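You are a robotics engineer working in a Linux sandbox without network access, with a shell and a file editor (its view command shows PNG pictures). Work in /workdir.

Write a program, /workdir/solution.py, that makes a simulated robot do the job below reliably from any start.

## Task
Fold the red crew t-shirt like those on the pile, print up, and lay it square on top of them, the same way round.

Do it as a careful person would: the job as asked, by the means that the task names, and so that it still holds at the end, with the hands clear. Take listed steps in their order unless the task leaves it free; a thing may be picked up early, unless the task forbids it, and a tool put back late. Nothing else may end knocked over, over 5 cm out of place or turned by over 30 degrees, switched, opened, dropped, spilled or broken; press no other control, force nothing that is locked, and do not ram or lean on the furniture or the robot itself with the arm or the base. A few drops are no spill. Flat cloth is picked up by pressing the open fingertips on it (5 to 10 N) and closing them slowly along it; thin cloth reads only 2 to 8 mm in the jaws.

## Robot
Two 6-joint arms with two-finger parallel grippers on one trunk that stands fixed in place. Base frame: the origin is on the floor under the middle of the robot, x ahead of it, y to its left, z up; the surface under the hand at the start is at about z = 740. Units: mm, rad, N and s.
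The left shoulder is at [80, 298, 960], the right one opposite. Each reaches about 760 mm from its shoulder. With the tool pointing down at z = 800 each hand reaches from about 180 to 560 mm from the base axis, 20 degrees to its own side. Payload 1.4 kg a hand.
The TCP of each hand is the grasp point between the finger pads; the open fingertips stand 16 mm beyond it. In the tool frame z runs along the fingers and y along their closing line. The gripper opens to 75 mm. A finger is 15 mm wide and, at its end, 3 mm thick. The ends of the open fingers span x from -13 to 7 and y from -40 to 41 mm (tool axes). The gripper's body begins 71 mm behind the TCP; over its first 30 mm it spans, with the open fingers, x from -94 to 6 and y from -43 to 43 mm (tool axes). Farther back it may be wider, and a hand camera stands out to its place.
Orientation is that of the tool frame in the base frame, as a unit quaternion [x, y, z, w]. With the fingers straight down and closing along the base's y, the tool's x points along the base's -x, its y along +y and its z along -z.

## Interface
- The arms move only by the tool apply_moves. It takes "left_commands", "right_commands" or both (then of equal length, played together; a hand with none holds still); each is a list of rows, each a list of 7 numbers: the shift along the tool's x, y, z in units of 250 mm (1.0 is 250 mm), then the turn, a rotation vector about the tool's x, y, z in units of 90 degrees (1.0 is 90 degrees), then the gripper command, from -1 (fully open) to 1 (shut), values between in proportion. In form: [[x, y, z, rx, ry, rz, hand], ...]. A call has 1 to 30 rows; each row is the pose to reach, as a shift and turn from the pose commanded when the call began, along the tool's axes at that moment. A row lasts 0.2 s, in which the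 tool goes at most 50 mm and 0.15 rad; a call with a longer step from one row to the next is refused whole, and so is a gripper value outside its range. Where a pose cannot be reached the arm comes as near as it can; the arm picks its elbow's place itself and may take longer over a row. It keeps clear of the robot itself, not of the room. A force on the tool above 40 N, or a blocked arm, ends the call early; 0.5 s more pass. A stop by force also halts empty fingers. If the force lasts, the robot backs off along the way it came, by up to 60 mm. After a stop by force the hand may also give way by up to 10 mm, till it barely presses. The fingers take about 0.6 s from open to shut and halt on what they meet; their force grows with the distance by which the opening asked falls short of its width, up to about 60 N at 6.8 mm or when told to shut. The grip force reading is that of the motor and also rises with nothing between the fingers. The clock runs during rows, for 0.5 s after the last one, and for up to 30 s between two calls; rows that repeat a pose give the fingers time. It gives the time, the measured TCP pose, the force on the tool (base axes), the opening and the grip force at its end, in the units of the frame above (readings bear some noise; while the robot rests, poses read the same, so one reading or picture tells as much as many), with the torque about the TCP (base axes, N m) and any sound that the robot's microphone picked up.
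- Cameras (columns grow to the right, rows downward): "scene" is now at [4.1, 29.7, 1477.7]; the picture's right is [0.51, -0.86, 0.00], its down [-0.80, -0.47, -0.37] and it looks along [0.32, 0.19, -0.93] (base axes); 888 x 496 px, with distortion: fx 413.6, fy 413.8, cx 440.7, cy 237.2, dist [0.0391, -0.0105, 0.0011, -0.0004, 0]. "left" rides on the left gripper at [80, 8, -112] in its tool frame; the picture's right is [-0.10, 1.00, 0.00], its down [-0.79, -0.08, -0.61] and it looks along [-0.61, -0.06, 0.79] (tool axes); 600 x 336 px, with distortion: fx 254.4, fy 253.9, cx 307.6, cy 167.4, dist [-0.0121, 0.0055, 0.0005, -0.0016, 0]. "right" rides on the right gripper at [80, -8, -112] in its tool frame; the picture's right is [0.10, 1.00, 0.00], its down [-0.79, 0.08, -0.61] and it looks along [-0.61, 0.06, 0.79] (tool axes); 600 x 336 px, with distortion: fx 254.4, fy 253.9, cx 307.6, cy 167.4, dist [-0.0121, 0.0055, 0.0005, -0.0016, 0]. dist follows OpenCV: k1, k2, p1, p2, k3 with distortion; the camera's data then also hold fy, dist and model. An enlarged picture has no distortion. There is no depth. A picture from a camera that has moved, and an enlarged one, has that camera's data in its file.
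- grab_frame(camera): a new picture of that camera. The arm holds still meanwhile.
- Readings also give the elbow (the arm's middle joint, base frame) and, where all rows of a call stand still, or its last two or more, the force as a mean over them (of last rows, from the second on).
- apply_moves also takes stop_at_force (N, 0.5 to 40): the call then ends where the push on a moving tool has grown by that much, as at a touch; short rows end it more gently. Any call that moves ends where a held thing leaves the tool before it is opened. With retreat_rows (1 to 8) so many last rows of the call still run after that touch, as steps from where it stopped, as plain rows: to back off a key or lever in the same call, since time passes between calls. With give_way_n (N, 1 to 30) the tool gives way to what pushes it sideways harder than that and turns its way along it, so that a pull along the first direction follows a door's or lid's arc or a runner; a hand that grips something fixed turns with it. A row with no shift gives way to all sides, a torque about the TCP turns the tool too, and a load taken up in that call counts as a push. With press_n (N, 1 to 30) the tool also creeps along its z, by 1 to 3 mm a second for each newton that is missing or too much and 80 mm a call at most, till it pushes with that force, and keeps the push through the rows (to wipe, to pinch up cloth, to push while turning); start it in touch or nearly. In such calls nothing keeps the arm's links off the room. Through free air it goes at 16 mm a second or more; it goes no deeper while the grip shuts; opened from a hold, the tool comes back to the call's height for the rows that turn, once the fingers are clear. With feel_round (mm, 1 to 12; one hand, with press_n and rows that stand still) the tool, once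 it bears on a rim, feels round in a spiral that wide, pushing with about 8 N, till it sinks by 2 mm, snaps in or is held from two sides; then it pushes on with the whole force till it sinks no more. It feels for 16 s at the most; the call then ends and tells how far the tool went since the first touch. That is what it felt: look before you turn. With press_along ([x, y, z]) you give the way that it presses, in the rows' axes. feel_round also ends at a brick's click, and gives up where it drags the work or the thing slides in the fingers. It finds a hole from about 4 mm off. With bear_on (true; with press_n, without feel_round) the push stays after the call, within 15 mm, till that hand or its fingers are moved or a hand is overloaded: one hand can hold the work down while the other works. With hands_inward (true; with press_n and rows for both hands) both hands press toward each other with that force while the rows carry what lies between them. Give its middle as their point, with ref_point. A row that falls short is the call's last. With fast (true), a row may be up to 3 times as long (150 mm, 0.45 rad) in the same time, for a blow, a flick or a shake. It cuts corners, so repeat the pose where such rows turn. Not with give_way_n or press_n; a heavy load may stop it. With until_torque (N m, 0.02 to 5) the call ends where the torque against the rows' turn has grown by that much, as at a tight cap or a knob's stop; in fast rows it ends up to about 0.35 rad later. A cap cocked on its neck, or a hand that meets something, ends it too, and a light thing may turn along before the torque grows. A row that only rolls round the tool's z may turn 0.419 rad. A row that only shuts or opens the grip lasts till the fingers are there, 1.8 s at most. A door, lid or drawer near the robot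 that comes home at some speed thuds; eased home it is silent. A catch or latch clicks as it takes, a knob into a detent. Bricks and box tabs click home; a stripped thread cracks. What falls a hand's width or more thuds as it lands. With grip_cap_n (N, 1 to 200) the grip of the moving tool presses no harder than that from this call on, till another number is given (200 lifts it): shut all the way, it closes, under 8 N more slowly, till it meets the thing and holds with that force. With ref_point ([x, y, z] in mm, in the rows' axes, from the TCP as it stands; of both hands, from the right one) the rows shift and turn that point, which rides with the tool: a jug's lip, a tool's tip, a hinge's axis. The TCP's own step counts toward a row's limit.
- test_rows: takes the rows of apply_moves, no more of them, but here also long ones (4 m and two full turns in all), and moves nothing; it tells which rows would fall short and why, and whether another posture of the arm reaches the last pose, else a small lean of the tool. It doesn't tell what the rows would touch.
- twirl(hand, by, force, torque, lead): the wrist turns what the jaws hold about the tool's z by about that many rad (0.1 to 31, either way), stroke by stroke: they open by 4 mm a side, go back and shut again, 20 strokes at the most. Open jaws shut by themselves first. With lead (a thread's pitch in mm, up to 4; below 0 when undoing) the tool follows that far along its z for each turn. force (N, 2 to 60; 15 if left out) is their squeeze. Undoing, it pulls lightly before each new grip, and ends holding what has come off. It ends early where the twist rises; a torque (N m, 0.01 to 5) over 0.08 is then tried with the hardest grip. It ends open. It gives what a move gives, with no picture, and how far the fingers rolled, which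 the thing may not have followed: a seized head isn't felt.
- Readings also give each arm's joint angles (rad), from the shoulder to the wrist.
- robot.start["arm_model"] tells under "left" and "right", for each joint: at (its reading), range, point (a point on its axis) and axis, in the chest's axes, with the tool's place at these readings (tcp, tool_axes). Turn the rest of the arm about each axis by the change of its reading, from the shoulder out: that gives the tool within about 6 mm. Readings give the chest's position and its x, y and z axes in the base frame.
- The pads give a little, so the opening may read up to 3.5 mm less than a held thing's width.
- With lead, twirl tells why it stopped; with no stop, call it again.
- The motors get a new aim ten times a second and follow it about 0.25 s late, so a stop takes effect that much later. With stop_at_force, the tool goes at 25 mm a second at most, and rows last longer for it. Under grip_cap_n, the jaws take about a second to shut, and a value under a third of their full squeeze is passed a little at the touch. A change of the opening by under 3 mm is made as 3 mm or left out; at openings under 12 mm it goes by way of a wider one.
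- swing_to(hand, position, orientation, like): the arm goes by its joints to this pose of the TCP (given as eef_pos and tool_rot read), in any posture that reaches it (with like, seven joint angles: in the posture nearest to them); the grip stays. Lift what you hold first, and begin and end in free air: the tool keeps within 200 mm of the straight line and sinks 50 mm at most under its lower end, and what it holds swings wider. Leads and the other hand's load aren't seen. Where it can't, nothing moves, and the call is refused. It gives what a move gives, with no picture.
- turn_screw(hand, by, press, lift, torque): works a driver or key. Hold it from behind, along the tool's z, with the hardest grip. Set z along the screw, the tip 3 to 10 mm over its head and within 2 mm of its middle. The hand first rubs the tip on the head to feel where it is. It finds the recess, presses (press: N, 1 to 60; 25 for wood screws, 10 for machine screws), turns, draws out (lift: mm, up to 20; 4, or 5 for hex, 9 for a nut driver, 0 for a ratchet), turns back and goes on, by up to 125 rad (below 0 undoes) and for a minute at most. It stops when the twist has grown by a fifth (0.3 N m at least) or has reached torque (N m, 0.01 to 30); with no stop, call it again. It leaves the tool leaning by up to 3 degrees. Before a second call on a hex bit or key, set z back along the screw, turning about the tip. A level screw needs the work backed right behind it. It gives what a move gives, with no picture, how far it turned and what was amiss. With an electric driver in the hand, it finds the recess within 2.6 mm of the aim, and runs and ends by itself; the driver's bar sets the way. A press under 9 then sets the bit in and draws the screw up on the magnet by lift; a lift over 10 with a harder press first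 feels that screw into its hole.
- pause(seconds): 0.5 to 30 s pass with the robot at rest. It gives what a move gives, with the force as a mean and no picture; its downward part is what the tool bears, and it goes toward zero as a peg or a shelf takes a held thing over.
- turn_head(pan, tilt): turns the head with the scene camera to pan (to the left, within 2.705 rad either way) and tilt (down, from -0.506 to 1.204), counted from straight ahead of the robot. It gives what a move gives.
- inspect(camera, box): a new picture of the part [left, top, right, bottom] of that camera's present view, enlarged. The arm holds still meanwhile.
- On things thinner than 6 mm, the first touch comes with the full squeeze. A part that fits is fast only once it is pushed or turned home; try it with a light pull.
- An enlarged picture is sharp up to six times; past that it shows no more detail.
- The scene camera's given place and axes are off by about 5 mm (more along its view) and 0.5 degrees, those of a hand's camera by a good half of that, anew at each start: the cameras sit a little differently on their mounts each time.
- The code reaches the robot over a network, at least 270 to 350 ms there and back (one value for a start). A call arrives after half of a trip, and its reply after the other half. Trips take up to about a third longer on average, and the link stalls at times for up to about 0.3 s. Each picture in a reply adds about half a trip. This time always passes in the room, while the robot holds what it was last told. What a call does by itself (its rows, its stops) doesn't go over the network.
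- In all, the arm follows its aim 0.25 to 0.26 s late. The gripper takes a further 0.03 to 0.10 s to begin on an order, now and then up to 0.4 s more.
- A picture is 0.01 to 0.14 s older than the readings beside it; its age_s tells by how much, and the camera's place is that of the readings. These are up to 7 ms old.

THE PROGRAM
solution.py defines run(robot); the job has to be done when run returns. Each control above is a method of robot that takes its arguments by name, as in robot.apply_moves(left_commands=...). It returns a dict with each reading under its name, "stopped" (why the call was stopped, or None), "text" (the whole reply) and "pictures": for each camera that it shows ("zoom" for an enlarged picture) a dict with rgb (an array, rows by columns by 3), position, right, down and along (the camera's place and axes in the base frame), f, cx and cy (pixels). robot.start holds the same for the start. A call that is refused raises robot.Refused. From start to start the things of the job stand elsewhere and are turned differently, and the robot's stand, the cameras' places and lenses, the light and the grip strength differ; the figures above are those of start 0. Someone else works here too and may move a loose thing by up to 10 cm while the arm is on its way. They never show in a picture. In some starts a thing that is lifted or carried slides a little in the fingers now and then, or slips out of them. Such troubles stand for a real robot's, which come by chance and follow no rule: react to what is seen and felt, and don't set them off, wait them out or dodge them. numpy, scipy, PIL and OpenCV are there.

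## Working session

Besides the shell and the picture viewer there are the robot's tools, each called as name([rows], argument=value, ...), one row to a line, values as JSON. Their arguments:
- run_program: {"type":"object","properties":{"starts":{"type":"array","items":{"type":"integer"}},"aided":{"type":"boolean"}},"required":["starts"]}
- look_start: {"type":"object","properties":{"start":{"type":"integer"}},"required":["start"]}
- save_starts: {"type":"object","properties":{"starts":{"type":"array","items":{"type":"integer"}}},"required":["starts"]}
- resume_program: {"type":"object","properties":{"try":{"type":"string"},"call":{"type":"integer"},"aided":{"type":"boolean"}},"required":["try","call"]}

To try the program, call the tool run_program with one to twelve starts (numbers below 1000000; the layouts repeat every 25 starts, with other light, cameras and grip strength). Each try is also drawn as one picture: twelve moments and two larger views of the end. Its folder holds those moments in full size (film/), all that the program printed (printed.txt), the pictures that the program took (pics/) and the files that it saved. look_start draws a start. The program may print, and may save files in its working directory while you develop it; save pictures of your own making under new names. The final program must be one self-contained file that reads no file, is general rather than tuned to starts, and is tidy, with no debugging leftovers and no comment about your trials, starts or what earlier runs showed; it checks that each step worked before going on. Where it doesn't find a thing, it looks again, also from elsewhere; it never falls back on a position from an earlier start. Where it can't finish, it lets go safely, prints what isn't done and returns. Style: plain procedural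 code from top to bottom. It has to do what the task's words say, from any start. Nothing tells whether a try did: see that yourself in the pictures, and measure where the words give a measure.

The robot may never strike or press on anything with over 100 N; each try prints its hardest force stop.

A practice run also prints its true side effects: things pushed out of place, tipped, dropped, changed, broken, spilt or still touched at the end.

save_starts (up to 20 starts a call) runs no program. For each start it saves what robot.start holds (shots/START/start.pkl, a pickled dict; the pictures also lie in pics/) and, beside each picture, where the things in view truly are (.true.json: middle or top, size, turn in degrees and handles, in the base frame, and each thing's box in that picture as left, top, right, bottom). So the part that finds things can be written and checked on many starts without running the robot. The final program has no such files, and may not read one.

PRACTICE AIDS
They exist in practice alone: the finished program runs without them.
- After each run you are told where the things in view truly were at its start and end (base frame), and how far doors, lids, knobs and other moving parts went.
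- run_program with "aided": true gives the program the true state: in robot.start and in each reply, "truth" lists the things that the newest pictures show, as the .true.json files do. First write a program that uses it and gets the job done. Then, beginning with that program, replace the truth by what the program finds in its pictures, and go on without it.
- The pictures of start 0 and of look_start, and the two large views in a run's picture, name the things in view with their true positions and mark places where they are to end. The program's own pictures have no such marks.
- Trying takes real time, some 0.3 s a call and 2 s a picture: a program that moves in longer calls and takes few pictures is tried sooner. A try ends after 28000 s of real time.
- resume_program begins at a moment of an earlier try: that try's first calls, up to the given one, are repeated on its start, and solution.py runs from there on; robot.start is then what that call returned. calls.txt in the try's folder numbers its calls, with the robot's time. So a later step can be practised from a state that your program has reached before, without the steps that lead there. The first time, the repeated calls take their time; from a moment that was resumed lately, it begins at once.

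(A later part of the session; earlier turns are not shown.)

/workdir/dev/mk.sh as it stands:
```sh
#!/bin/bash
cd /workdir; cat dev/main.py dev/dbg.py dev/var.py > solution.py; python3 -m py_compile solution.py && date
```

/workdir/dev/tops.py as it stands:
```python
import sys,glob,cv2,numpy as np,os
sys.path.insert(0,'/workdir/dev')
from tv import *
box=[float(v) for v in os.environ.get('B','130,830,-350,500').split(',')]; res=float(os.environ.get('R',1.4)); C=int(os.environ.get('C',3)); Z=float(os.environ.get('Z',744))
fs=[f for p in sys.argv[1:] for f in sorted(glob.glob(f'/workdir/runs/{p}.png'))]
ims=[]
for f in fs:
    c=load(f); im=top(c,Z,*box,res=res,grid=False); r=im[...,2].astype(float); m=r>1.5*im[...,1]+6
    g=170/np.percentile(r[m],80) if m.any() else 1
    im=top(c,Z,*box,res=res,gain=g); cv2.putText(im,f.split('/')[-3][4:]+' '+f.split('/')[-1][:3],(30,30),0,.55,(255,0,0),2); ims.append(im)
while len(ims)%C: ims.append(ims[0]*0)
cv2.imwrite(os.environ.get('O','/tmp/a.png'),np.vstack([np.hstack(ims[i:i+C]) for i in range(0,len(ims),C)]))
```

```bash
cd /workdir; cat dev/dbg.py dev/var.py; cat dev/brief.sh; cat dev/fin.py; ls runs 2>/dev/null
```

```text
import time
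T0 = time.time()
P = {'close': (0.0,), 'span': 640}
def say(*a):
    with np.printoptions(precision=2, suppress=True):
        open('log.txt', 'a').write(' '.join(str(x) for x in a).replace('array', '').replace('np.float64', '') + '\n')
def log(tag):
    f = lambda v: '(' + ','.join(f'{x:.0f}' for x in v) + ')'
    say(f"[{now['time_s']:.0f}s/{time.time()-T0:.0f}] {tag}", *[f"| {h[0]} {f(now[h+'_eef_pos'])} e{f(measured(h)[0]-aim[h][0])} F{f(now[h+'_force'])} w{now[h+'_gripper_width']} g{now[h+'_gripper_force']:.0f}" for h in HANDS])
def log_extra(reply):
    extra = [k for k in reply if not k.startswith(('left_', 'right_', 'chest', 'head', 'time_s', 'text', 'stopped', 'pictures', 'truth', 'stops so')) and 'joints allow' not in k]
    if extra or reply['stopped']: say('   EXTRA', reply['stopped'], {k: reply[k] for k in extra})
def log_truth(reply):
    for t in reply.get('truth') or []:
        if t['name'].startswith('red') or 'gyr' in P: say('   truth', str({k: v for k, v in t.items() if k not in ('name', 'box', 'size', 'tilt', 'foot_top_z', 'lies_open')}).replace('.0', '').replace("'", ''))
def snap(robot, camera='scene'):
    r = robot.grab_frame(camera=camera)
    if camera == 'scene': log_truth(r)
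STARTS = {(413.6, 440.7): 0, (397.1, 440.7): 1, (422.4, 440.7): 2, (358.2, 440.7): 3, (330.2, 440.7): 4, (321.9, 440.7): 5, (404.6, 440.7): 6, (333.4, 440.7): 7, (387.4, 440.7): 8, (306.4, 440.7): 9, (415.1, 440.7): 10, (426.4, 440.7): 11, (345.8, 440.7): 12, (352.0, 440.7): 13, (361.8, 440.7): 14, (399.8, 440.7): 15, (346.4, 440.7): 16, (399.2, 440.7): 17, (395.2, 440.7): 18, (342.6, 440.7): 19, (334.2, 440.7): 25, (369.5, 440.7): 50, (335.3, 440.7): 75, (386.5, 440.7): 100, (367.2, 440.7): 125, (381.9, 440.7): 150, (315.9, 440.7): 175}
def which(robot):
    p = robot.start['pictures']['scene']
    return STARTS.get((round(p['f'], 1), round(p['cx'], 1)), -1)

T1, T2 = [(140, 315), (140, 235)], [(172, 290), (147, 235)]
VARIANTS = {
    0: dict(turn=T2, stretch=5, a=20, open=62),
    7: dict(turn=T2, stretch=10, a=20, open=62),
    9: dict(turn=T2, stretch=5, a=14, open=62),
    10: dict(turn=T2, stretch=10, a=14, open=62),
    12: dict(turn=T1, stretch=5, a=20, open=62),
    13: dict(turn=T1, stretch=10, a=20, open=62),
    14: dict(turn=T1, stretch=5, a=14, open=62),
    15: dict(turn=T1, stretch=10, a=14, open=62),
    16: dict(turn=T2, stretch=5, a=20, open=55),
    17: dict(turn=T2, stretch=10, a=20, open=55),
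    18: dict(turn=T2, stretch=5, a=14, open=55),
    19: dict(turn=T2, stretch=10, a=14, open=55),
}
def variant(robot):
    P.clear(); P.update(VARIANTS.get(which(robot), VARIANTS[0]), gyr=1); say(P)
#!/bin/bash
# brief.sh RUN [starts]
r=$1; shift
for d in $(ls -d /workdir/runs/${r}_start* | sort -V); do s=${d##*start}; [ $# -gt 0 ] && [[ ! " $* " =~ " $s " ]] && continue
echo -n "$s: "; grep -E "closed|squeezed|AGAIN|EXTRA|released|Fail|Error|NOTE" $d/log.txt | sed -E 's/\[([0-9]+)s[^]]*\] (closed|squeezed) \| l [^F]*F\([^,]*,[^,]*,([^)]*)\) w([0-9.]+) g([0-9-]+) \| r [^F]*F\([^,]*,[^,]*,([^)]*)\) w([0-9.]+) g([0-9-]+)/\2@\1 \4(\3N,g\5) \7(\6N,g\8)/; s/closed//; s/.*released.*/|/' | cut -c1-150 | tr '\n' ' '; echo; done
"""final bundle in the pile's own frame, from the picture taken before the pile is pushed back"""
import sys,glob,re,os,cv2,numpy as np
sys.path.insert(0,'/workdir/dev')
from tv import load
import lib as S
S.say=lambda *a:None
run=sys.argv[1]; ss=sys.argv[2].split(','); k=int(sys.argv[3]) if len(sys.argv)>3 else -2; kp=int(sys.argv[4]) if len(sys.argv)>4 else k-1
res=float(os.environ.get('R',1.2)); C=int(os.environ.get('C',4)); ims=[]
for s in ss:
    d=f'/workdir/runs/{run}_start{s}'; err=S.camera_error(load(sorted(glob.glob(d+'/pics/*_scene.png'))[1]))
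    fs=sorted(glob.glob(d+'/pics/*_zoom.png')); m=re.findall(r'TARGET (\S+) (\S+) (\S+)',open(d+'/log.txt').read()) if os.path.exists(d+'/log.txt') else []
    if m: c0,up=np.array([float(m[-1][0]),float(m[-1][1])]),S.heading(float(m[-1][2]))
    else: p=S.find_pile(S.corrected(load(fs[kp]),err)); c0,up=p[0]+14.5*p[1],p[1]
    c=S.corrected(load(fs[k]),err)
    A,L=np.meshgrid(np.arange(240,-240,-res),np.arange(220,-220,-res),indexing='ij')
    P=np.dstack([c0+A[...,None]*up+L[...,None]*S.left_of(up),A*0+790]); uv=S.project(c,P).astype(np.float32)
    im=cv2.remap(c['rgb'],uv[...,0],uv[...,1],cv2.INTER_CUBIC)[:,:,::-1]; r=im[...,2].astype(float); mk=r>1.5*im[...,1]+6
    im=np.clip(im*(190/np.percentile(r[mk],80)),0,255).astype(np.uint8).copy(); o=im.copy()
    px=lambda a,l:(int((220-l)/res),int((240-a)/res))
    for g,col in ((0,(255,255,0)),(25,(0,160,0)),(-25,(0,255,0))): cv2.rectangle(o,px(186+g,143+g),px(-186-g,-143-g),col,1)
    im=cv2.addWeighted(im,.55,o,.45,0); cv2.putText(im,s,(4,18),0,.6,(255,0,0),2); ims.append(im)
while len(ims)%C: ims.append(ims[0]*0)
cv2.imwrite('/tmp/a.png',np.vstack([np.hstack(ims[i:i+C]) for i in range(0,len(ims),C)]))
002_start0
003_start0
005_start0
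005_start25
005_start50
005_start75
006_start0
006_start1
006_start11
006_start13
006_start18
006_start2
006_start3
006_start4
006_start5
006_start7
006_start8
006_start9
007_start0
007_start1
007_start10
007_start13
007_start14
007_start2
007_start3
007_start4
007_start5
007_start7
007_start8
007_start9
008_start0
008_start1
008_start11
008_start13
008_start18
008_start2
008_start3
008_start4
008_start5
008_start7
008_start8
008_start9
009_start0
009_start1
009_start10
009_start13
009_start2
009_start3
009_start4
009_start5
009_start6
009_start7
009_start8
009_start9
010_start0
010_start1
010_start10
010_start11
010_start2
010_start3
010_start4
010_start5
010_start6
010_start7
010_start8
010_start9
```

```bash
cd /workdir; sed -n 300,425p dev/main.py; bash dev/mk.sh
```

```text
def look(robot):
    """Notes the pile, the loose shirt's outline and its print in `seen`, turning the head if one of them does not show."""
    park(robot)
    found = False
    for head in ((0.0, 1.0), (0.2, 1.06), (-0.2, 1.06), (0.0, 1.0)):
        if seen.get("head") != head:
            aim_head(robot, *head)
        picture = photo(robot)
        pile = find_pile(picture) or seen.get("pile")
        if pile is None:
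            continue
        view = from_above(picture, TABLE + 4)
        cloth, white, yellow = colours(view)
        loose = cloth & ~covered_by(picture, pile)
        pieces = blobs(morph(loose, cv2.MORPH_OPEN, 12), 15000)
        found = bool(pieces)
        if found:
            shirt = morph(pieces[0], cv2.MORPH_DILATE, 12) & loose
            marks = prints(white & shirt, yellow & shirt)
            seen.update(pile=pile, cloth=cloth, shirt=shirt, mark=marks[0] if marks else None, red=view[..., 0], ink=white | yellow)
            if marks:
                break
    if not found:
        raise Failed("the shirt or the pile is not in view")


def disturbed(robot):
    """Whether cloth now lies where there was none at the last look."""
    cloth = colours(from_above(photo(robot), TABLE + 4))[0]
    say('disturbed', area(cloth & ~morph(seen["cloth"], cv2.MORPH_DILATE, 10)))
    return area(cloth & ~morph(seen["cloth"], cv2.MORPH_DILATE, 10)) > 1500


def shirt_extent(along, leftwards, degrees):
    """How far the shirt reaches from that point of its print, in a direction counted from the collar's."""
    return run_length(seen["shirt"], point_of(seen["mark"], along, leftwards), turned(seen["mark"][1], degrees))


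def rumple():
    """How far the shirt's chest is from lying open and smooth; up to 1 is good."""
    along, across = relative(seen["mark"], GRID)
    plain = (np.abs(across) < 180) & (np.abs(along - 10) < 140) & (np.hypot(along - 190, across) > 112)
    plain &= morph(seen["shirt"], cv2.MORPH_ERODE, 12) & ~morph(morph(seen["ink"], cv2.MORPH_CLOSE, 20), cv2.MORPH_DILATE, 16)
    creases = area(plain & (ndimage.gaussian_gradient_magnitude(np.log(seen["red"] + 8.0), 1.6) > 0.028))
    shoulders = min(shirt_extent(0, side * SIDE_FOLD, 0) for side in (-1, 1))
    neck = min(shirt_extent(0, side * 78, 0) for side in (-1, 1))
    seams = min(shirt_extent(-130, 0, side * 90) for side in (-1, 1))
    say('rumple', seen["mark"][0], round(angle_of(seen["mark"][1])), 'creases', creases, 'shoulders', shoulders, 'neck', neck, 'seams', seams)
    return max(creases / 3000, (SHOULDER - shoulders) / 20, (195 - neck) / 22, (240 - seams) / 22)


def print_on(picture, pile):
    """The place of the print that lies on top of the pile."""
    marks = prints(*colours(from_above(picture, PILE_TOP + 15))[1:])
    marks = [mark for mark in marks if np.linalg.norm(mark[0] - pile[0]) < 260]
    return min(marks, key=lambda mark: np.linalg.norm(mark[0] - pile[0]), default=None)


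# ---------------------------------------------------------------- moving

def measured(hand):
    return np.array(now[hand + "_eef_pos"], float), Rot.from_quat(now[hand + "_tool_rot"]).as_matrix()


def tip_of(hand):
    return aim[hand][0] + aim[hand][1] @ TIP


def yaw_of(hand):
    p, R = aim[hand]
    upright = Rot.align_vectors([[0.0, 0.0, -1.0]], [R[:, 2]])[0].as_matrix() @ R
    bearing = angle_of(from_shoulder(hand, p))
    return bearing + wrap(angle_of(-upright[:2, 0]) - bearing)


def holds(hand):
    return grip[hand] == 0 and now[hand + "_gripper_width"] > 0.7


def send(robot, rows, step=49.5, **options):
    """Plays rows of (position, axes, opening) for each hand, splitting steps that are too long. False if it was stopped."""
    rows = {hand: list(steps) for hand, steps in rows.items()}
    while any(rows.values()):
        start = dict(aim)
        commands = {hand: [] for hand in rows}
        while any(rows[h] and len(commands[h]) < 30 for h in rows):
            shifts = {h: rows[h][0][0] - aim[h][0] for h in rows}
            turns = {h: Rot.from_matrix(aim[h][1].T @ rows[h][0][1]).as_rotvec() for h in rows}
            parts = np.ceil(max(max(np.linalg.norm(shifts[h]) / step, np.linalg.norm(turns[h]) / 0.148, 1.0) for h in rows))
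            for h in rows:
                aim[h] = aim[h][0] + shifts[h] / parts, aim[h][1] @ Rot.from_rotvec(turns[h] / parts).as_matrix()
                grip[h] = rows[h][0][2]
                (p0, R0), (p, R) = start[h], aim[h]
                commands[h].append([*(R0.T @ (p - p0) / 250.0), *(Rot.from_matrix(R0.T @ R).as_rotvec() / (np.pi / 2)), 1.0 - grip[h] / 37.5])
                if parts == 1:
                    rows[h].pop(0)
        reply = robot.apply_moves(**{hand + "_commands": steps for hand, steps in commands.items()}, **options)
        now.update(reply)
        log_extra(reply)
        for hand in rows:
            if reply["stopped"] or any(key.startswith(hand + " hand out of reach") for key in reply):
                aim[hand] = measured(hand)
        if reply["stopped"]:
            return False
    return True


def carry(robot, ways, step=40.0, opening=None, slant=None):
    """Moves the fingertips together through way points (x, y, z, yaw). slant: hand -> (tilt, sway) of its tool."""
    tracks = {}
    for hand, way in ways.items():
        way = np.array([[*tip_of(hand), yaw_of(hand)], *way], float)
        fine = np.concatenate([np.linspace(a, b, 5)[1:] for a, b in zip(way, way[1:])])
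        turns = [aim[hand][1]] + [pose(hand, w[:3], w[3], *(slant or {}).get(hand, ())) for w in fine]
        tracks[hand] = np.vstack([way[0, :3], fine[:, :3]]) - np.array(turns) @ TIP, Rot.from_matrix(turns)
    cost = np.max([np.maximum(np.linalg.norm(np.diff(p, axis=0), axis=1) / step, (R[:-1].inv() * R[1:]).magnitude() / 0.145)
                   for p, R in tracks.values()], axis=0)
    clock = np.concatenate([[0.0], np.cumsum(cost + 1e-6)])
    ticks = np.linspace(0.0, clock[-1], int(np.ceil(clock[-1])) + 1)[1:]
    rows = {}
    for hand, (p, R) in tracks.items():
        points = np.stack([np.interp(ticks, clock, column) for column in p.T], 1)
        width = grip[hand] if opening is None else opening
        rows[hand] = [(point, axes, width) for point, axes in zip(points, Slerp(clock, R)(ticks).as_matrix())]
    return send(robot, rows)
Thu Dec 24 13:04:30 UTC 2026
```

run_program(starts=[0,7,9,10,12,13,14,15,16,17,18,19], aided=true)

```text
start 0: the program ran to its end; ended at 147 s after 64 calls; force stops 1, the hardest at 40 N; side effects: none; picture: runs/011_start0/film.png
truly, at the start (base frame, mm): red crew t-shirt middle [478.0, 155.0, 757.0], its own corners (two of the hem, then the upper outer ends) [[236.0, 265.0, 742.0], [375.0, -86.0, 742.0], [610.0, -15.0, 766.0], [487.0, 338.0, 753.0]], the middle of its top edge [653.0, 185.0, 742.0], 45% lying open; folded crew t-shirt middle [536.0, -340.0, 769.0], turned -80.0 degrees; folded crew t-shirt middle [538.0, -327.0, 749.0], turned -83.0 degrees
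truly, at the end (base frame, mm): red crew t-shirt middle [495.0, -355.0, 790.0], its own corners (two of the hem, then the upper outer ends) [[613.0, -343.0, 781.0], [655.0, -368.0, 781.0], [536.0, -287.0, 788.0], [539.0, -433.0, 780.0]], the middle of its top edge [674.0, -304.0, 781.0], 27% lying open

start 7: the program ran to its end; ended at 153 s after 63 calls; force stops 0; side effects: none; picture: runs/011_start7/film.png
truly, at the start (base frame, mm): red crew t-shirt middle [470.0, -24.0, 757.0], its own corners (two of the hem, then the upper outer ends) [[243.0, 115.0, 742.0], [337.0, -250.0, 742.0], [579.0, -209.0, 766.0], [501.0, 156.0, 753.0]], the middle of its top edge [647.0, -16.0, 742.0], 45% lying open; folded crew t-shirt middle [470.0, -487.0, 769.0], turned -96.0 degrees; folded crew t-shirt middle [475.0, -489.0, 749.0], turned -98.0 degrees
truly, at the end (base frame, mm): red crew t-shirt middle [431.0, -483.0, 790.0], its own corners (two of the hem, then the upper outer ends) [[597.0, -427.0, 781.0], [549.0, -524.0, 791.0], [477.0, -418.0, 789.0], [489.0, -536.0, 780.0]], the middle of its top edge [614.0, -496.0, 781.0], 28% lying open; folded crew t-shirt middle [462.0, -482.0, 769.0], turned -92.0 degrees; folded crew t-shirt middle [468.0, -489.0, 749.0], turned -94.0 degrees

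start 9: the program ran to its end; ended at 177 s after 76 calls; force stops 0; side effects: none; picture: runs/011_start9/film.png
truly, at the start (base frame, mm): red crew t-shirt middle [513.0, 157.0, 757.0], its own corners (two of the hem, then the upper outer ends) [[292.0, 305.0, 742.0], [372.0, -64.0, 742.0], [615.0, -32.0, 766.0], [551.0, 336.0, 753.0]], the middle of its top edge [690.0, 158.0, 742.0], 45% lying open; folded crew t-shirt middle [513.0, -342.0, 769.0], turned -91.0 degrees; folded crew t-shirt middle [519.0, -341.0, 749.0], turned -94.0 degrees
truly, at the end (base frame, mm): red crew t-shirt middle [428.0, -327.0, 789.0], its own corners (two of the hem, then the upper outer ends) [[304.0, -403.0, 749.0], [456.0, -232.0, 791.0], [532.0, -299.0, 792.0], [517.0, -413.0, 780.0]], the middle of its top edge [651.0, -355.0, 781.0], 30% lying open
Not done: the shirt lies folded on the pile, but stands out beyond it

start 10: the program ran to its end; ended at 264 s after 116 calls; force stops 0; side effects: crew pile was pushed out of place; picture: runs/011_start10/film.png
truly, at the start (base frame, mm): red crew t-shirt middle [478.0, 133.0, 757.0], its own corners (two of the hem, then the upper outer ends) [[259.0, 284.0, 742.0], [334.0, -86.0, 742.0], [578.0, -58.0, 766.0], [518.0, 312.0, 753.0]], the middle of its top edge [655.0, 132.0, 742.0], 45% lying open; folded crew t-shirt middle [446.0, -322.0, 769.0], turned -82.0 degrees; folded crew t-shirt middle [448.0, -310.0, 749.0], turned -85.0 degrees
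truly, at the end (base frame, mm): red crew t-shirt middle [436.0, -211.0, 793.0], its own corners (two of the hem, then the upper outer ends) [[558.0, -246.0, 781.0], [530.0, -343.0, 783.0], [523.0, -188.0, 789.0], [442.0, -292.0, 780.0]], the middle of its top edge [608.0, -280.0, 781.0], 27% lying open; folded crew t-shirt middle [471.0, -227.0, 769.0], turned -115.0 degrees; folded crew t-shirt middle [468.0, -224.0, 749.0], turned -114.0 degrees
Not done: no print shows on top of the pile

start 12: the program ran to its end; ended at 212 s after 89 calls; force stops 0; side effects: none; picture: runs/011_start12/film.png
truly, at the start (base frame, mm): red crew t-shirt middle [455.0, 108.0, 757.0], its own corners (two of the hem, then the upper outer ends) [[227.0, 244.0, 742.0], [326.0, -120.0, 742.0], [567.0, -76.0, 766.0], [483.0, 289.0, 753.0]], the middle of its top edge [632.0, 118.0, 742.0], 45% lying open
truly, at the end (base frame, mm): red crew t-shirt middle [474.0, -399.0, 791.0], its own corners (two of the hem, then the upper outer ends) [[625.0, -362.0, 781.0], [602.0, -426.0, 780.0], [545.0, -337.0, 792.0], [525.0, -477.0, 780.0]], the middle of its top edge [657.0, -408.0, 781.0], 26% lying open

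start 13: the program ran to its end; ended at 146 s after 63 calls; force stops 0; side effects: none; picture: runs/011_start13/film.png
truly, at the start (base frame, mm): red crew t-shirt middle [466.0, 126.0, 757.0], its own corners (two of the hem, then the upper outer ends) [[281.0, 317.0, 742.0], [282.0, -60.0, 742.0], [526.0, -81.0, 766.0], [541.0, 293.0, 753.0]], the middle of its top edge [640.0, 89.0, 742.0], 46% lying open; folded crew t-shirt middle [438.0, -398.0, 769.0], turned -93.0 degrees; folded crew t-shirt middle [443.0, -399.0, 749.0], turned -96.0 degrees
truly, at the end (base frame, mm): red crew t-shirt middle [414.0, -398.0, 791.0], its own corners (two of the hem, then the upper outer ends) [[572.0, -403.0, 781.0], [545.0, -495.0, 785.0], [482.0, -360.0, 789.0], [432.0, -478.0, 780.0]], the middle of its top edge [591.0, -389.0, 787.0], 26% lying open; folded crew t-shirt middle [450.0, -388.0, 769.0], turned -98.0 degrees; folded crew t-shirt middle [454.0, -376.0, 749.0], turned -103.0 degrees

start 14: the program ran to its end; ended at 313 s after 137 calls; force stops 0; side effects: none; picture: runs/011_start14/film.png
truly, at the start (base frame, mm): red crew t-shirt middle [471.0, 136.0, 757.0], its own corners (two of the hem, then the upper outer ends) [[247.0, 280.0, 742.0], [333.0, -87.0, 742.0], [576.0, -51.0, 766.0], [505.0, 316.0, 753.0]], the middle of its top edge [648.0, 140.0, 742.0], 45% lying open; folded crew t-shirt middle [422.0, -346.0, 769.0], turned -80.0 degrees; folded crew t-shirt middle [424.0, -334.0, 749.0], turned -82.0 degrees
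truly, at the end (base frame, mm): red crew t-shirt middle [535.0, 442.0, 768.0], its own corners (two of the hem, then the upper outer ends) [[585.0, 489.0, 742.0], [600.0, 389.0, 741.0], [539.0, 421.0, 743.0], [581.0, 592.0, 741.0]], the middle of its top edge [647.0, 361.0, 776.0], 23% lying open; folded crew t-shirt middle [422.0, -346.0, 769.0], turned -80.0 degrees; folded crew t-shirt middle [424.0, -334.0, 749.0], turned -82.0 degrees
Not done: a place to pinch is out of reach

start 15: the program ran to its end; ended at 155 s after 67 calls; force stops 0; side effects: none; picture: runs/011_start15/film.png
truly, at the start (base frame, mm): red crew t-shirt middle [429.0, 124.0, 757.0], its own corners (two of the hem, then the upper outer ends) [[177.0, 210.0, 742.0], [350.0, -125.0, 742.0], [577.0, -32.0, 766.0], [419.0, 307.0, 753.0]], the middle of its top edge [600.0, 171.0, 742.0], 45% lying open; folded crew t-shirt middle [426.0, -402.0, 769.0], turned -81.0 degrees; folded crew t-shirt middle [428.0, -389.0, 749.0], turned -83.0 degrees
truly, at the end (base frame, mm): red crew t-shirt middle [415.0, -407.0, 792.0], its own corners (two of the hem, then the upper outer ends) [[549.0, -375.0, 780.0], [566.0, -449.0, 781.0], [473.0, -352.0, 790.0], [467.0, -473.0, 780.0]], the middle of its top edge [586.0, -376.0, 781.0], 26% lying open; folded crew t-shirt middle [446.0, -401.0, 769.0], turned -84.0 degrees; folded crew t-shirt middle [445.0, -395.0, 749.0], turned -84.0 degrees

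start 16: the program ran to its end; ended at 149 s after 63 calls; force stops 0; side effects: none; picture: runs/011_start16/film.png
truly, at the start (base frame, mm): red crew t-shirt middle [448.0, 99.0, 757.0], its own corners (two of the hem, then the upper outer ends) [[206.0, 208.0, 742.0], [346.0, -142.0, 742.0], [581.0, -70.0, 766.0], [456.0, 282.0, 753.0]], the middle of its top edge [623.0, 130.0, 742.0], 45% lying open; folded crew t-shirt middle [462.0, -394.0, 769.0], turned -82.0 degrees; folded crew t-shirt middle [465.0, -381.0, 749.0], turned -84.0 degrees
truly, at the end (base frame, mm): red crew t-shirt middle [416.0, -418.0, 791.0], its own corners (two of the hem, then the upper outer ends) [[544.0, -430.0, 781.0], [565.0, -470.0, 781.0], [465.0, -358.0, 788.0], [451.0, -503.0, 780.0]], the middle of its top edge [597.0, -361.0, 782.0], 27% lying open; folded crew t-shirt middle [462.0, -403.0, 769.0], turned -85.0 degrees; folded crew t-shirt middle [463.0, -399.0, 749.0], turned -85.0 degrees

start 17: the program ran to its end; ended at 143 s after 63 calls; force stops 0; side effects: none; picture: runs/011_start17/film.png
truly, at the start (base frame, mm): red crew t-shirt middle [437.0, 10.0, 757.0], its own corners (two of the hem, then the upper outer ends) [[220.0, 164.0, 742.0], [289.0, -207.0, 742.0], [534.0, -182.0, 766.0], [479.0, 188.0, 753.0]], the middle of its top edge [614.0, 6.0, 742.0], 45% lying open
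truly, at the end (base frame, mm): red crew t-shirt middle [493.0, -484.0, 791.0], its own corners (two of the hem, then the upper outer ends) [[626.0, -492.0, 781.0], [642.0, -542.0, 781.0], [528.0, -430.0, 788.0], [538.0, -555.0, 780.0]], the middle of its top edge [676.0, -472.0, 781.0], 27% lying open

start 18: the program ran to its end; ended at 281 s after 115 calls; force stops 0; side effects: none; picture: runs/011_start18/film.png
truly, at the start (base frame, mm): red crew t-shirt middle [436.0, 8.0, 757.0], its own corners (two of the hem, then the upper outer ends) [[201.0, 133.0, 742.0], [317.0, -226.0, 742.0], [556.0, -170.0, 766.0], [456.0, 190.0, 753.0]], the middle of its top edge [612.0, 26.0, 742.0], 45% lying open; folded crew t-shirt middle [506.0, -504.0, 769.0], turned -85.0 degrees; folded crew t-shirt middle [509.0, -495.0, 749.0], turned -87.0 degrees
truly, at the end (base frame, mm): red crew t-shirt middle [477.0, -500.0, 792.0], its own corners (two of the hem, then the upper outer ends) [[633.0, -389.0, 781.0], [586.0, -467.0, 781.0], [527.0, -423.0, 788.0], [542.0, -566.0, 780.0]], the middle of its top edge [653.0, -467.0, 781.0], 26% lying open

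start 19: the program ran to its end; ended at 423 s after 186 calls; force stops 0; side effects: none; picture: runs/011_start19/film.png
truly, at the start (base frame, mm): red crew t-shirt middle [443.0, 2.0, 757.0], its own corners (two of the hem, then the upper outer ends) [[200.0, 110.0, 742.0], [341.0, -239.0, 742.0], [576.0, -167.0, 766.0], [450.0, 185.0, 753.0]], the middle of its top edge [618.0, 33.0, 742.0], 45% lying open; folded crew t-shirt middle [381.0, -511.0, 769.0], turned -75.0 degrees
truly, at the end (base frame, mm): red crew t-shirt middle [357.0, -528.0, 793.0], its own corners (two of the hem, then the upper outer ends) [[441.0, -534.0, 786.0], [449.0, -529.0, 793.0], [418.0, -478.0, 786.0], [446.0, -568.0, 780.0]], the middle of its top edge [569.0, -503.0, 781.0], 30% lying open; folded crew t-shirt middle [404.0, -509.0, 769.0], turned -78.0 degrees; folded crew t-shirt middle [403.0, -508.0, 749.0], turned -79.0 degrees
```

```bash
cd /workdir; bash dev/brief.sh 011
```

```text
0: NOTE spread True @18 3.9(9N,g60) 3.6(7N,g60) | NOTE halve @48 2.3(8N,g60) 2.1(6N,g60)    EXTRA stopped in row 12 (right hand): the force on the tool passed its limit at 40 N (the readings are from after the stop); the commanded pose is  | NOTE slid [-6.  8.] 2 @98 4.4(8N,g52) 5.5(9N,g55) | NOTE check [-29.  11.] 6 [ 166. -221.  138. -140.] NOTE slid [  2. -14.] -1 
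7: NOTE spread True @17 3.9(6N,g58) 3.6(5N,g43) | NOTE halve @46 2.0(8N,g59) 2.2(8N,g59) | NOTE slid [-2.  3.] 5 @98 5.9(9N,g51) 5.6(9N,g53) | NOTE check [-15.  -6.] 2 [ 179. -195.  150. -144.] NOTE slid [-11.  -1.] 4 
9: NOTE spread True @17 3.6(6N,g50) 3.6(8N,g51) | NOTE halve @47 4.6(8N,g45) 3.0(8N,g44) | NOTE halve @78 5.0(10N,g51) 3.6(9N,g51) | NOTE slid [1. 9.] 2 @128 5.9(9N,g43) 3.6(8N,g46) | NOTE check [-4. -6.] -8 [ 164. -257.  139. -146.] NOTE slid [ 1. -6.] -6 
10: NOTE spread True @17 3.7(11N,g54) 3.1(8N,g46) | NOTE halve @51 2.0(9N,g54) 2.7(11N,g54) | NOTE halve @81 3.1(8N,g54) 3.4(9N,g54) | NOTE halve @112 3.1(9N,g54) 4.8(8N,g54) | NOTE slid [-4. 10.] 1 NOTE halve @158 3.4(7N,g53) 4.4(9N,g54) | NOTE halve @194 3.4(10N,g54) 5.1(6N,g54) | @225 4.4(11N,g54) 4.8(9N,g52)    EXTRA None {'left hand out of reach, approached as far as the arm can': 'row 4 (row 4: the arm would meet the other arm; short by 11.0 mm and 0.017 |    EXTRA None {'left hand out of reach, approached as far as the arm can': 'row 1 (row 1: the arm would meet the other arm; short by 42.0 mm and 0.035    EXTRA None {'left hand out of reach, approached as far as the arm can': 'row 1 (row 1: the arm would meet the other arm; short by 44.0 mm and 0.052    EXTRA None {'right hand out of reach, approached as far as the arm can': 'row 13 (row 13: the arm would meet the other arm; short by 7.0 mm and 0.0    EXTRA None {'right hand out of reach, approached as far as the arm can': 'row 1 (row 1: the arm would meet the other arm; short by 18.0 mm and 0.03    EXTRA None {'right hand out of reach, approached as far as the arm can': 'row 1 (row 1: the arm would meet the other arm; short by 24.0 mm and 0.14    EXTRA None {'right hand out of reach, approached as far as the arm can': 'row 1 (row 1: the arm would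 meet the other arm; short by 6.0 mm and 0.14     EXTRA None {'left hand out of reach, approached as far as the arm can': 'row 1 (row 1: the arm would meet the other arm; short by 39.0 mm and 0.052 NOTE slid [0. 0.] 0 
12: NOTE spread True @19 3.9(6N,g10) 4.4(6N,g50) | NOTE halve @48 2.9(5N,g49) 4.4(8N,g49) | NOTE halve @79 3.6(6N,g35) 4.7(9N,g50) | NOTE halve @113 3.9(7N,g49) 3.6(9N,g17) | NOTE slid [ 5. -4.] 5 @164 7.5(8N,g23) 6.8(9N,g16) | NOTE check [-11.   1.] 2 [ 183. -197.  144. -141.] NOTE slid [-2. -2.] 1 
13: NOTE spread True @17 3.9(8N,g60) 3.1(5N,g59) | NOTE halve @47 2.2(10N,g60) 2.9(8N,g42) | NOTE slid [-4.  8.] 0 @97 5.5(9N,g47) 4.9(11N,g52) | NOTE check [-20.   5.] 7 [ 169. -202.  138. -146.] NOTE slid [ 7. -1.] -5 
14: NOTE spread True @18 4.0(9N,g49) 2.9(7N,g52) | NOTE halve @52 1.5(9N,g52) 0.0(7N,g1) @60 1.3(-1N,g52) 1.6(6N,g52) | NOTE halve @91 3.1(10N,g52) 3.8(6N,g45) | NOTE halve @122 3.3(7N,g52) 2.2(7N,g44) | NOTE halve @154 2.9(10N,g52) 2.2(6N,g52) | NOTE halve @191 1.9(7N,g52) 0.0(7N,g18) @198 1.9(-1N,g52) 2.2(7N,g52) | NOTE halve @234 0.0(7N,g19) 1.6(7N,g52) @242 2.2(9N,g52) 1.5(-0N,g52) | NOTE halve    EXTRA None {'right hand out of reach, approached as far as the arm can': 'row 1 (row 1: the arm would meet the other arm; short by 5.0 mm and 0.017 @272 36.0(6N,g0) 36.4(4N,g0)    EXTRA None {'left hand out of reach, approached as far as the arm can': 'row 1 (row 1: the arm would meet the other arm; short by 14.0 mm and 0.017    EXTRA None {'left hand out of reach, approached as far as the arm can': 'row 3 (row 3: the arm would meet the other arm; short by 18.0 mm and 0.0 r    EXTRA None {'left hand out of reach, approached as far as the arm can': 'row 1 (row 1: the arm would meet the other arm; short by 8.0 mm and 0.035     EXTRA None {'right hand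 out of reach, approached as far as the arm can': 'row 1 (row 1: the arm would meet the other arm; short by 20.0 mm and 0.01 @278 40.9(-1N,g0) 41.5(-0N,g0)    EXTRA None {'left hand out of reach, approached as far as the arm can': 'row 1 (row 1: the arm would meet the other arm; short by 7.0 mm and 0.017     EXTRA None {'left hand out of reach, approached as far as the arm can': 'row 2 (row 2: the arm would meet the other arm; short by 28.0 mm and 0.017    EXTRA None {'right hand out of reach, approached as far as the arm can': 'row 5 (row 5: the arm would meet the other arm; short by 3.0 mm and 0.0 r    EXTRA None {'right hand out of reach, approached as far as the arm can': 'row 1 (row 1: the arm would meet the other arm; short by 29.0 mm and 0.03 @284 46.4(2N,g0) 45.8(0N,g0)    EXTRA None {'left hand out of reach, approached as far as the arm can': 'row 1 (row 1: the arm would meet the other arm; short by 9.0 mm and 0.017  | NOTE spread False 
15: NOTE spread True @17 2.9(5N,g58) 4.3(8N,g58) | NOTE halve @47 0.0(7N,g45) 2.2(8N,g58) @55 2.9(10N,g58) 2.2(0N,g58) | NOTE slid [-8. 10.] 0 @105 5.4(7N,g54) 5.0(9N,g57) | NOTE check [-24.   5.] 6 [ 171. -203.  142. -144.] NOTE slid [ 16. -11.] -5 
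16: NOTE spread True @17 3.2(4N,g54) 4.0(7N,g49) | NOTE halve @48 2.9(7N,g54) 1.1(5N,g54) | NOTE slid [-7. 17.] 1 @98 4.3(9N,g46) 5.0(9N,g54) | NOTE check [-27.  10.] 8 [ 164. -212.  136. -151.] NOTE slid [ -4. -16.] -3 
17: NOTE spread True @16 3.1(8N,g59) 5.1(6N,g58) | NOTE halve @45 1.6(8N,g59) 2.1(7N,g59) | NOTE slid [ 9. -6.] 4 @94 3.8(10N,g59) 5.0(10N,g58) | NOTE check [-19.   1.] 4 [ 177. -195.  138. -151.] NOTE slid [-11.  -2.] -1 
18: NOTE spread True @17 4.2(5N,g61) 3.8(8N,g60) | NOTE halve @47 1.9(7N,g60) 3.0(10N,g52) | NOTE halve @78 3.0(7N,g60) 4.2(8N,g42) | NOTE slid [ 13. -15.] -1 NOTE halve @129 3.4(7N,g58) 4.9(7N,g52) | NOTE halve @161 3.4(8N,g60) 4.6(8N,g59) | NOTE halve @197 3.4(7N,g56) 5.3(7N,g52) | @229 4.2(8N,g59) 4.6(9N,g60)    EXTRA None {'the left forearm leant on something, up to 5 N': ''} | NOTE check [-11.   4.] 5 [ 181. -196.  143. -147.] NOTE slid [-2. -7.] 4 
19: NOTE spread True @16 3.6(8N,g59) 3.1(10N,g59) | NOTE halve @45 3.6(9N,g50) 2.9(6N,g59) | NOTE halve @75 3.4(8N,g60) 4.7(7N,g55) | NOTE halve @104 3.4(9N,g51) 2.1(8N,g59) | NOTE halve @134 3.4(8N,g52) 4.9(9N,g49) | NOTE slid [-15.  12.] 1 NOTE halve @184 3.4(8N,g59) 5.2(10N,g50) | NOTE halve @214 3.4(7N,g52) 5.2(7N,g49) | NOTE halve @244 3.1(7N,g59) 5.2(8N,g52) | NOTE halve @274 3.4(7N,g59) 4.9(8N,g51) | NOTE halve @304 3.4(7N,g59) 5.2(6N,g49) | NOTE halve @334 3.4(8N,g58) 4.7(8N,g57) | @364 3.9(7N,g60) 3.4(9N,g59)    EXTRA None {'right hand out of reach, approached as far as the arm can': 'row 2 (row 2: the arm would meet the other arm; short by 6.0 mm and 0.0 r @373 3.9(-0N,g59) 3.9(10N,g53) | NOTE check [ -1. -16.] -4 [ 195. -205.  137. -162.] NOTE slid [ 16. -24.] -3 
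```

```bash
cd /workdir; cut -c1-260 runs/011_start0/log.txt; ls runs/011_start0/pics; cat dev/nth.py
```

```text
{'turn': [(172, 290), (147, 235)], 'stretch': 5, 'a': 20, 'open': 62, 'gyr': 1}
camera [ 165.5  416.5  890.   165.5 -413.   890. ] [-0.47 -0.13 -0.68 -0.19  0.6  -0.04] 0.553260354976453
   truth {centre: [478, 155, 757], corners: [[365, -91, 749], [689, 52, 754], [595, 341, 746], [270, 361, 746]], top_z: 803, own_corners: [[236, 265, 742], [375, -86, 742], [610, -15, 766], [487, 338, 753]], neck: [653, 185, 742]}
pile (([ 535.4 , -340.09]), 9.510023139396676) 11.725404135101915
rumple [597.08 184.62] 9 creases 13884.0 shoulders 73.0 neck 93.0 seams 186.0
lengths [283. 304. 307.] unevenness 4.7
NOTE spread True
pinch {'left': (([318., 365.]), 9, 9, 0), 'right': (([429., -75.]), 9, 9, 0)}
[11s/16] hover | l (318,364,818) e(3,-1,2) F(1,0,1) w74.9 g0 | r (427,-76,823) e(1,0,6) F(-0,0,2) w74.9 g0
   truth {centre: [478, 155, 757], corners: [[365, -91, 749], [689, 52, 754], [595, 341, 746], [270, 361, 746]], top_z: 803, own_corners: [[236, 265, 742], [375, -86, 742], [610, -15, 766], [487, 338, 753]], neck: [653, 185, 742]}
   truth {centre: [538, -327, 749], yaw: -83}
   truth {centre: [536, -340, 769], yaw: -80}
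disturbed 0.0
[14s/55] touched | l (310,362,758) e(2,-0,5) F(2,-0,0) w74.9 g0 | r (424,-76,760) e(6,5,15) F(-5,-3,5) w74.9 g0
[18s/214] closed | l (310,352,756) e(9,-9,12) F(2,-2,9) w3.9 g60 | r (418,-66,759) e(5,18,21) F(1,2,7) w3.6 g60
[19s/280] raised | l (313,354,773) e(-2,-11,-1) F(-0,-1,-1) w3.6 g60 | r (422,-67,774) e(-5,9,-1) F(-2,1,-2) w3.4 g61
[24s/439] hanging | l (683,338,1200) e(-0,-4,-8) F(0,-1,1) w3.6 g60 | r (681,-86,1194) e(-3,4,-12) F(-8,-1,-4) w3.1 g59
   truth {centre: [712, 133, 1056], corners: [[666, -111, 1126], [768, -133, 921], [766, 393, 928], [612, 323, 985]], top_z: 1238, own_corners: [[612, 323, 985], [679, -111, 1128], [695, -106, 927], [699, 359, 935]], neck: [737, 142, 823]}
[29s/623] down | l (248,342,774) e(-0,-3,3) F(-3,-2,2) w3.6 g60 | r (252,-75,772) e(4,7,2) F(0,2,0) w3.1 g58
[32s/703] released | l (251,344,832) e(0,-1,2) F(4,2,-1) w29.6 g0 | r (252,-79,830) e(1,1,1) F(3,2,-0) w29.9 g0
   truth {centre: [389, 122, 747], corners: [[207, -119, 751], [564, -154, 746], [596, 390, 752], [187, 356, 748]], top_z: 788, own_corners: [[324, 306, 742], [219, -119, 744], [499, -103, 741], [543, 337, 741]], neck: [669, 114, 742]}
pile (([ 535.31, -340.03]), 9.621202831331079) 11.987677251510549
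rumple [493.4  123.07] -3 creases 0.0 shoulders 162.0 neck 193.0 seams 239.0
lengths [293. 301. 309.] unevenness 0.25
NOTE halve
pinch {'left': (([334., 347.]), 87, 87, 0), 'right': (([314., -85.]), 87, 87, 0)}
[42s/724] hover | l (334,342,819) e(0,-1,4) F(0,0,2) w35.6 g0 | r (313,-89,820) e(-0,-1,4) F(-0,-0,2) w35.9 g0
   truth {centre: [389, 122, 747], corners: [[207, -119, 751], [564, -154, 746], [596, 390, 752], [187, 356, 748]], top_z: 788, own_corners: [[324, 306, 742], [219, -119, 744], [499, -103, 741], [543, 337, 741]], neck: [669, 114, 742]}
   truth {centre: [538, -327, 749], yaw: -83}
   truth {centre: [536, -340, 769], yaw: -80}
disturbed 0.0
[45s/754] touched | l (328,341,756) e(3,-1,4) F(-0,0,3) w35.6 g0 | r (313,-89,761) e(7,4,11) F(-1,0,6) w35.9 g0
[48s/846] closed | l (327,340,755) e(7,-2,10) F(2,2,8) w2.3 g60 | r (314,-90,760) e(10,5,13) F(0,0,6) w2.1 g60
[49s/894] raised | l (331,340,773) e(-2,-4,-1) F(-1,1,-2) w2.3 g60 | r (314,-91,773) e(1,-3,-2) F(1,2,-3) w2.1 g60
   EXTRA stopped in row 12 (right hand): the force on the tool passed its limit at 40 N (the readings are from after the stop); the commanded pose is now the measured one {}
[55s/1241] hanging | l (735,403,1132) e(-0,-3,-6) F(10,3,3) w2.1 g60 | r (695,-38,1129) e(-3,3,-8) F(-1,0,-2) w1.8 g60
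   truth {centre: [746, 201, 966], corners: [[750, -80, 880], [801, 480, 901], [788, 480, 904], [662, -37, 908]], top_z: 1135, own_corners: [[773, 440, 823], [703, -19, 796], [684, -45, 894], [771, 421, 904]], neck: [779, 203, 789]}
[60s/1431] down | l (296,450,771) e(9,1,1) F(3,0,-0) w2.1 g60 | r (255,11,775) e(7,5,5) F(1,2,0) w1.8 g60
[63s/1492] released | l (292,447,827) e(5,-1,-3) F(-0,-1,-0) w29.9 g0 | r (251,1,829) e(3,-4,-1) F(-2,-1,-2) w29.9 g0
   truth {centre: [427, 215, 746], corners: [[556, -37, 742], [584, 448, 742], [287, 479, 754], [251, -6, 748]], top_z: 766, own_corners: [[584, 448, 742], [556, -37, 742], [425, -41, 741], [518, 428, 745]], neck: [614, 196, 742]}
pile (([ 535.44, -340.2 ]), 9.621186449707043) 12.341651061516234
rumple [440.63 219.35] -6 creases 56.0 shoulders 166.0 neck 196.0 seams 243.0
lengths [166. 167. 172.] unevenness 0.05
   truth {centre: [427, 215, 746], corners: [[556, -37, 742], [584, 448, 742], [287, 479, 754], [251, -6, 748]], top_z: 766, own_corners: [[584, 448, 742], [556, -37, 742], [425, -41, 741], [518, 428, 745]], neck: [614, 196, 742]}
   truth {centre: [427, 215, 746], corners: [[556, -37, 742], [584, 448, 742], [287, 479, 754], [251, -6, 748]], top_z: 766, own_corners: [[584, 448, 742], [556, -37, 742], [425, -41, 741], [518, 428, 745]], neck: [614, 196, 742]}
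   truth {centre: [536, -340, 769], yaw: -80}
   truth {centre: [538, -327, 749], yaw: -83}
disturbed 0.0
   truth {centre: [428, 216, 747], corners: [[554, -37, 742], [584, 448, 742], [287, 479, 754], [252, -6, 749]], top_z: 772, own_corners: [[584, 448, 742], [554, -37, 742], [429, -25, 741], [518, 428, 745]], neck: [614, 196, 742]}
NOTE slid [-6.  8.] 2
   truth {centre: [428, 216, 747], corners: [[554, -37, 742], [584, 448, 742], [287, 479, 754], [252, -6, 749]], top_z: 772, own_corners: [[584, 448, 742], [554, -37, 742], [429, -25, 741], [518, 428, 745]], neck: [614, 196, 742]}
pile (([ 550.5 , -234.79]), -27.83041468932137) 7.688178784809174
rumple [440.73 219.4 ] -6 creases 32.0 shoulders 165.0 neck 196.0 seams 242.0
lengths [165. 168. 173.] unevenness 0.1
TARGET 550.5 -234.8 -27.83041468932137
pinch {'left': (([281., 101.]), -20, -20, 0), 'right': (([559.,  71.]), 14, 14, 34)}
[92s/1572] hover | l (280,102,819) e(2,0,4) F(-0,0,1) w61.9 g0 | r (548,68,823) e(0,-0,7) F(6,5,-0) w62.1 g0
   truth {centre: [428, 216, 747], corners: [[554, -37, 742], [584, 448, 742], [287, 479, 754], [252, -6, 749]], top_z: 772, own_corners: [[584, 448, 742], [554, -37, 742], [429, -25, 741], [518, 428, 745]], neck: [614, 196, 742]}
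   truth {centre: [552, -237, 769], yaw: -117}
   truth {centre: [548, -235, 749], yaw: -117}
disturbed 0.0
[95s/1619] touched | l (279,102,761) e(6,-5,10) F(0,0,6) w61.9 g0 | r (551,70,770) e(20,11,46) F(1,2,7) w62.1 g0
[98s/1787] closed | l (279,104,760) e(9,-6,14) F(1,1,8) w4.4 g52 | r (553,73,768) e(28,18,57) F(-6,-6,9) w5.5 g55
[100s/1854] raised | l (280,103,772) e(2,1,-2) F(0,1,-0) w4.4 g52 | r (550,69,777) e(3,0,3) F(7,7,-1) w5.5 g55
[108s/2197] hanging | l (350,-264,1263) e(20,3,-21) F(-1,7,-7) w4.2 g51 | r (572,-407,1288) e(-4,6,-1) F(-4,3,-2) w4.9 g52
   truth {centre: [463, -342, 1110], corners: [[639, -430, 1243], [649, -417, 1086], [344, -245, 914], [315, -323, 1249]], top_z: 1299, own_corners: [[579, -405, 900], [595, -425, 1198], [475, -385, 1096], [504, -370, 804]], neck: [624, -422, 1163]}
   truth {centre: [510, -220, 791], corners: [[637, -387, 785], [725, -185, 798], [420, -32, 784], [339, -267, 789]], top_z: 829, own_corners: [[611, -282, 781], [629, -328, 781], [584, -190, 789], [499, -308, 780]], neck: [682, -287, 781]}
   truth {centre: [552, -237, 769], yaw: -117}
   truth {centre: [548, -235, 749], yaw: -117}
[118s/2687] down | l (350,-250,820) e(9,2,10) F(-2,6,1) w3.9 g50 | r (595,-386,815) e(3,10,2) F(4,0,0) w4.9 g52
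[122s/2815] released | l (338,-238,865) e(3,2,-1) F(4,-6,-0) w29.9 g0 | r (586,-396,871) e(2,-1,-0) F(7,-1,-0) w29.9 g0
   truth {centre: [510, -220, 790], corners: [[610, -407, 799], [725, -184, 798], [421, -31, 783], [338, -273, 794]], top_z: 818, own_corners: [[611, -282, 781], [629, -327, 781], [584, -190, 788], [499, -308, 780]], neck: [682, -287, 781]}
NOTE check [-29.  11.] 6 [ 166. -221.  138. -140.]
   truth {centre: [510, -220, 790], corners: [[610, -407, 799], [725, -184, 798], [421, -31, 783], [338, -273, 794]], top_z: 818, own_corners: [[611, -282, 781], [629, -327, 781], [584, -190, 788], [499, -308, 780]], neck: [682, -287, 781]}
   truth {centre: [510, -220, 790], corners: [[610, -407, 799], [725, -184, 798], [421, -31, 783], [338, -273, 794]], top_z: 818, own_corners: [[611, -282, 781], [629, -327, 781], [584, -190, 788], [499, -308, 780]], neck: [682, -287, 781]}
   truth {centre: [552, -237, 769], yaw: -117}
   truth {centre: [548, -235, 749], yaw: -117}
disturbed 0.0
   truth {centre: [495, -355, 790], corners: [[375, -495, 803], [687, -445, 798], [645, -197, 798], [310, -258, 782]], top_z: 817, own_corners: [[613, -343, 781], [655, -368, 781], [536, -287, 788], [539, -433, 780]], neck: [674, -304, 781]}
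NOTE slid [  2. -14.] -1
000_left.json
000_left.png
000_right.json
000_right.png
000_scene.json
000_scene.png
004_scene.json
004_scene.png
005_zoom.json
005_zoom.png
009_zoom.json
009_zoom.png
016_scene.json
016_scene.png
023_zoom.json
023_zoom.png
027_zoom.json
027_zoom.png
035_scene.json
035_scene.png
042_zoom.json
042_zoom.png
043_zoom.json
043_zoom.png
045_zoom.json
045_zoom.png
052_zoom.json
052_zoom.png
053_zoom.json
053_zoom.png
057_zoom.json
057_zoom.png
065_scene.json
065_scene.png
069_scene.json
069_scene.png
074_zoom.json
074_zoom.png
075_zoom.json
075_zoom.png
077_zoom.json
077_zoom.png
084_zoom.json
084_zoom.png
import sys,glob,os,subprocess
# usage: nth.py run 'starts' 'indices' [kind]
run,starts,idx=sys.argv[1:4]; kind=sys.argv[4] if len(sys.argv)>4 else 'zoom'
out=[]
ss=starts.split(',') if starts!='*' else sorted((d.split('start')[1] for d in glob.glob(f'/workdir/runs/{run}_start*')),key=lambda s:int(s.split('_')[0]))
for s in ss:
    fs=[f for f in sorted(glob.glob(f'/workdir/runs/{run}_start{s}/pics/*_{kind}.png')) if '/000_' not in f]
    for i in idx.split(','):
        out.append(fs[min(int(i),len(fs)-1)][len('/workdir/runs/'):-4])
subprocess.run(['python3','/workdir/dev/tops.py',*out])
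```

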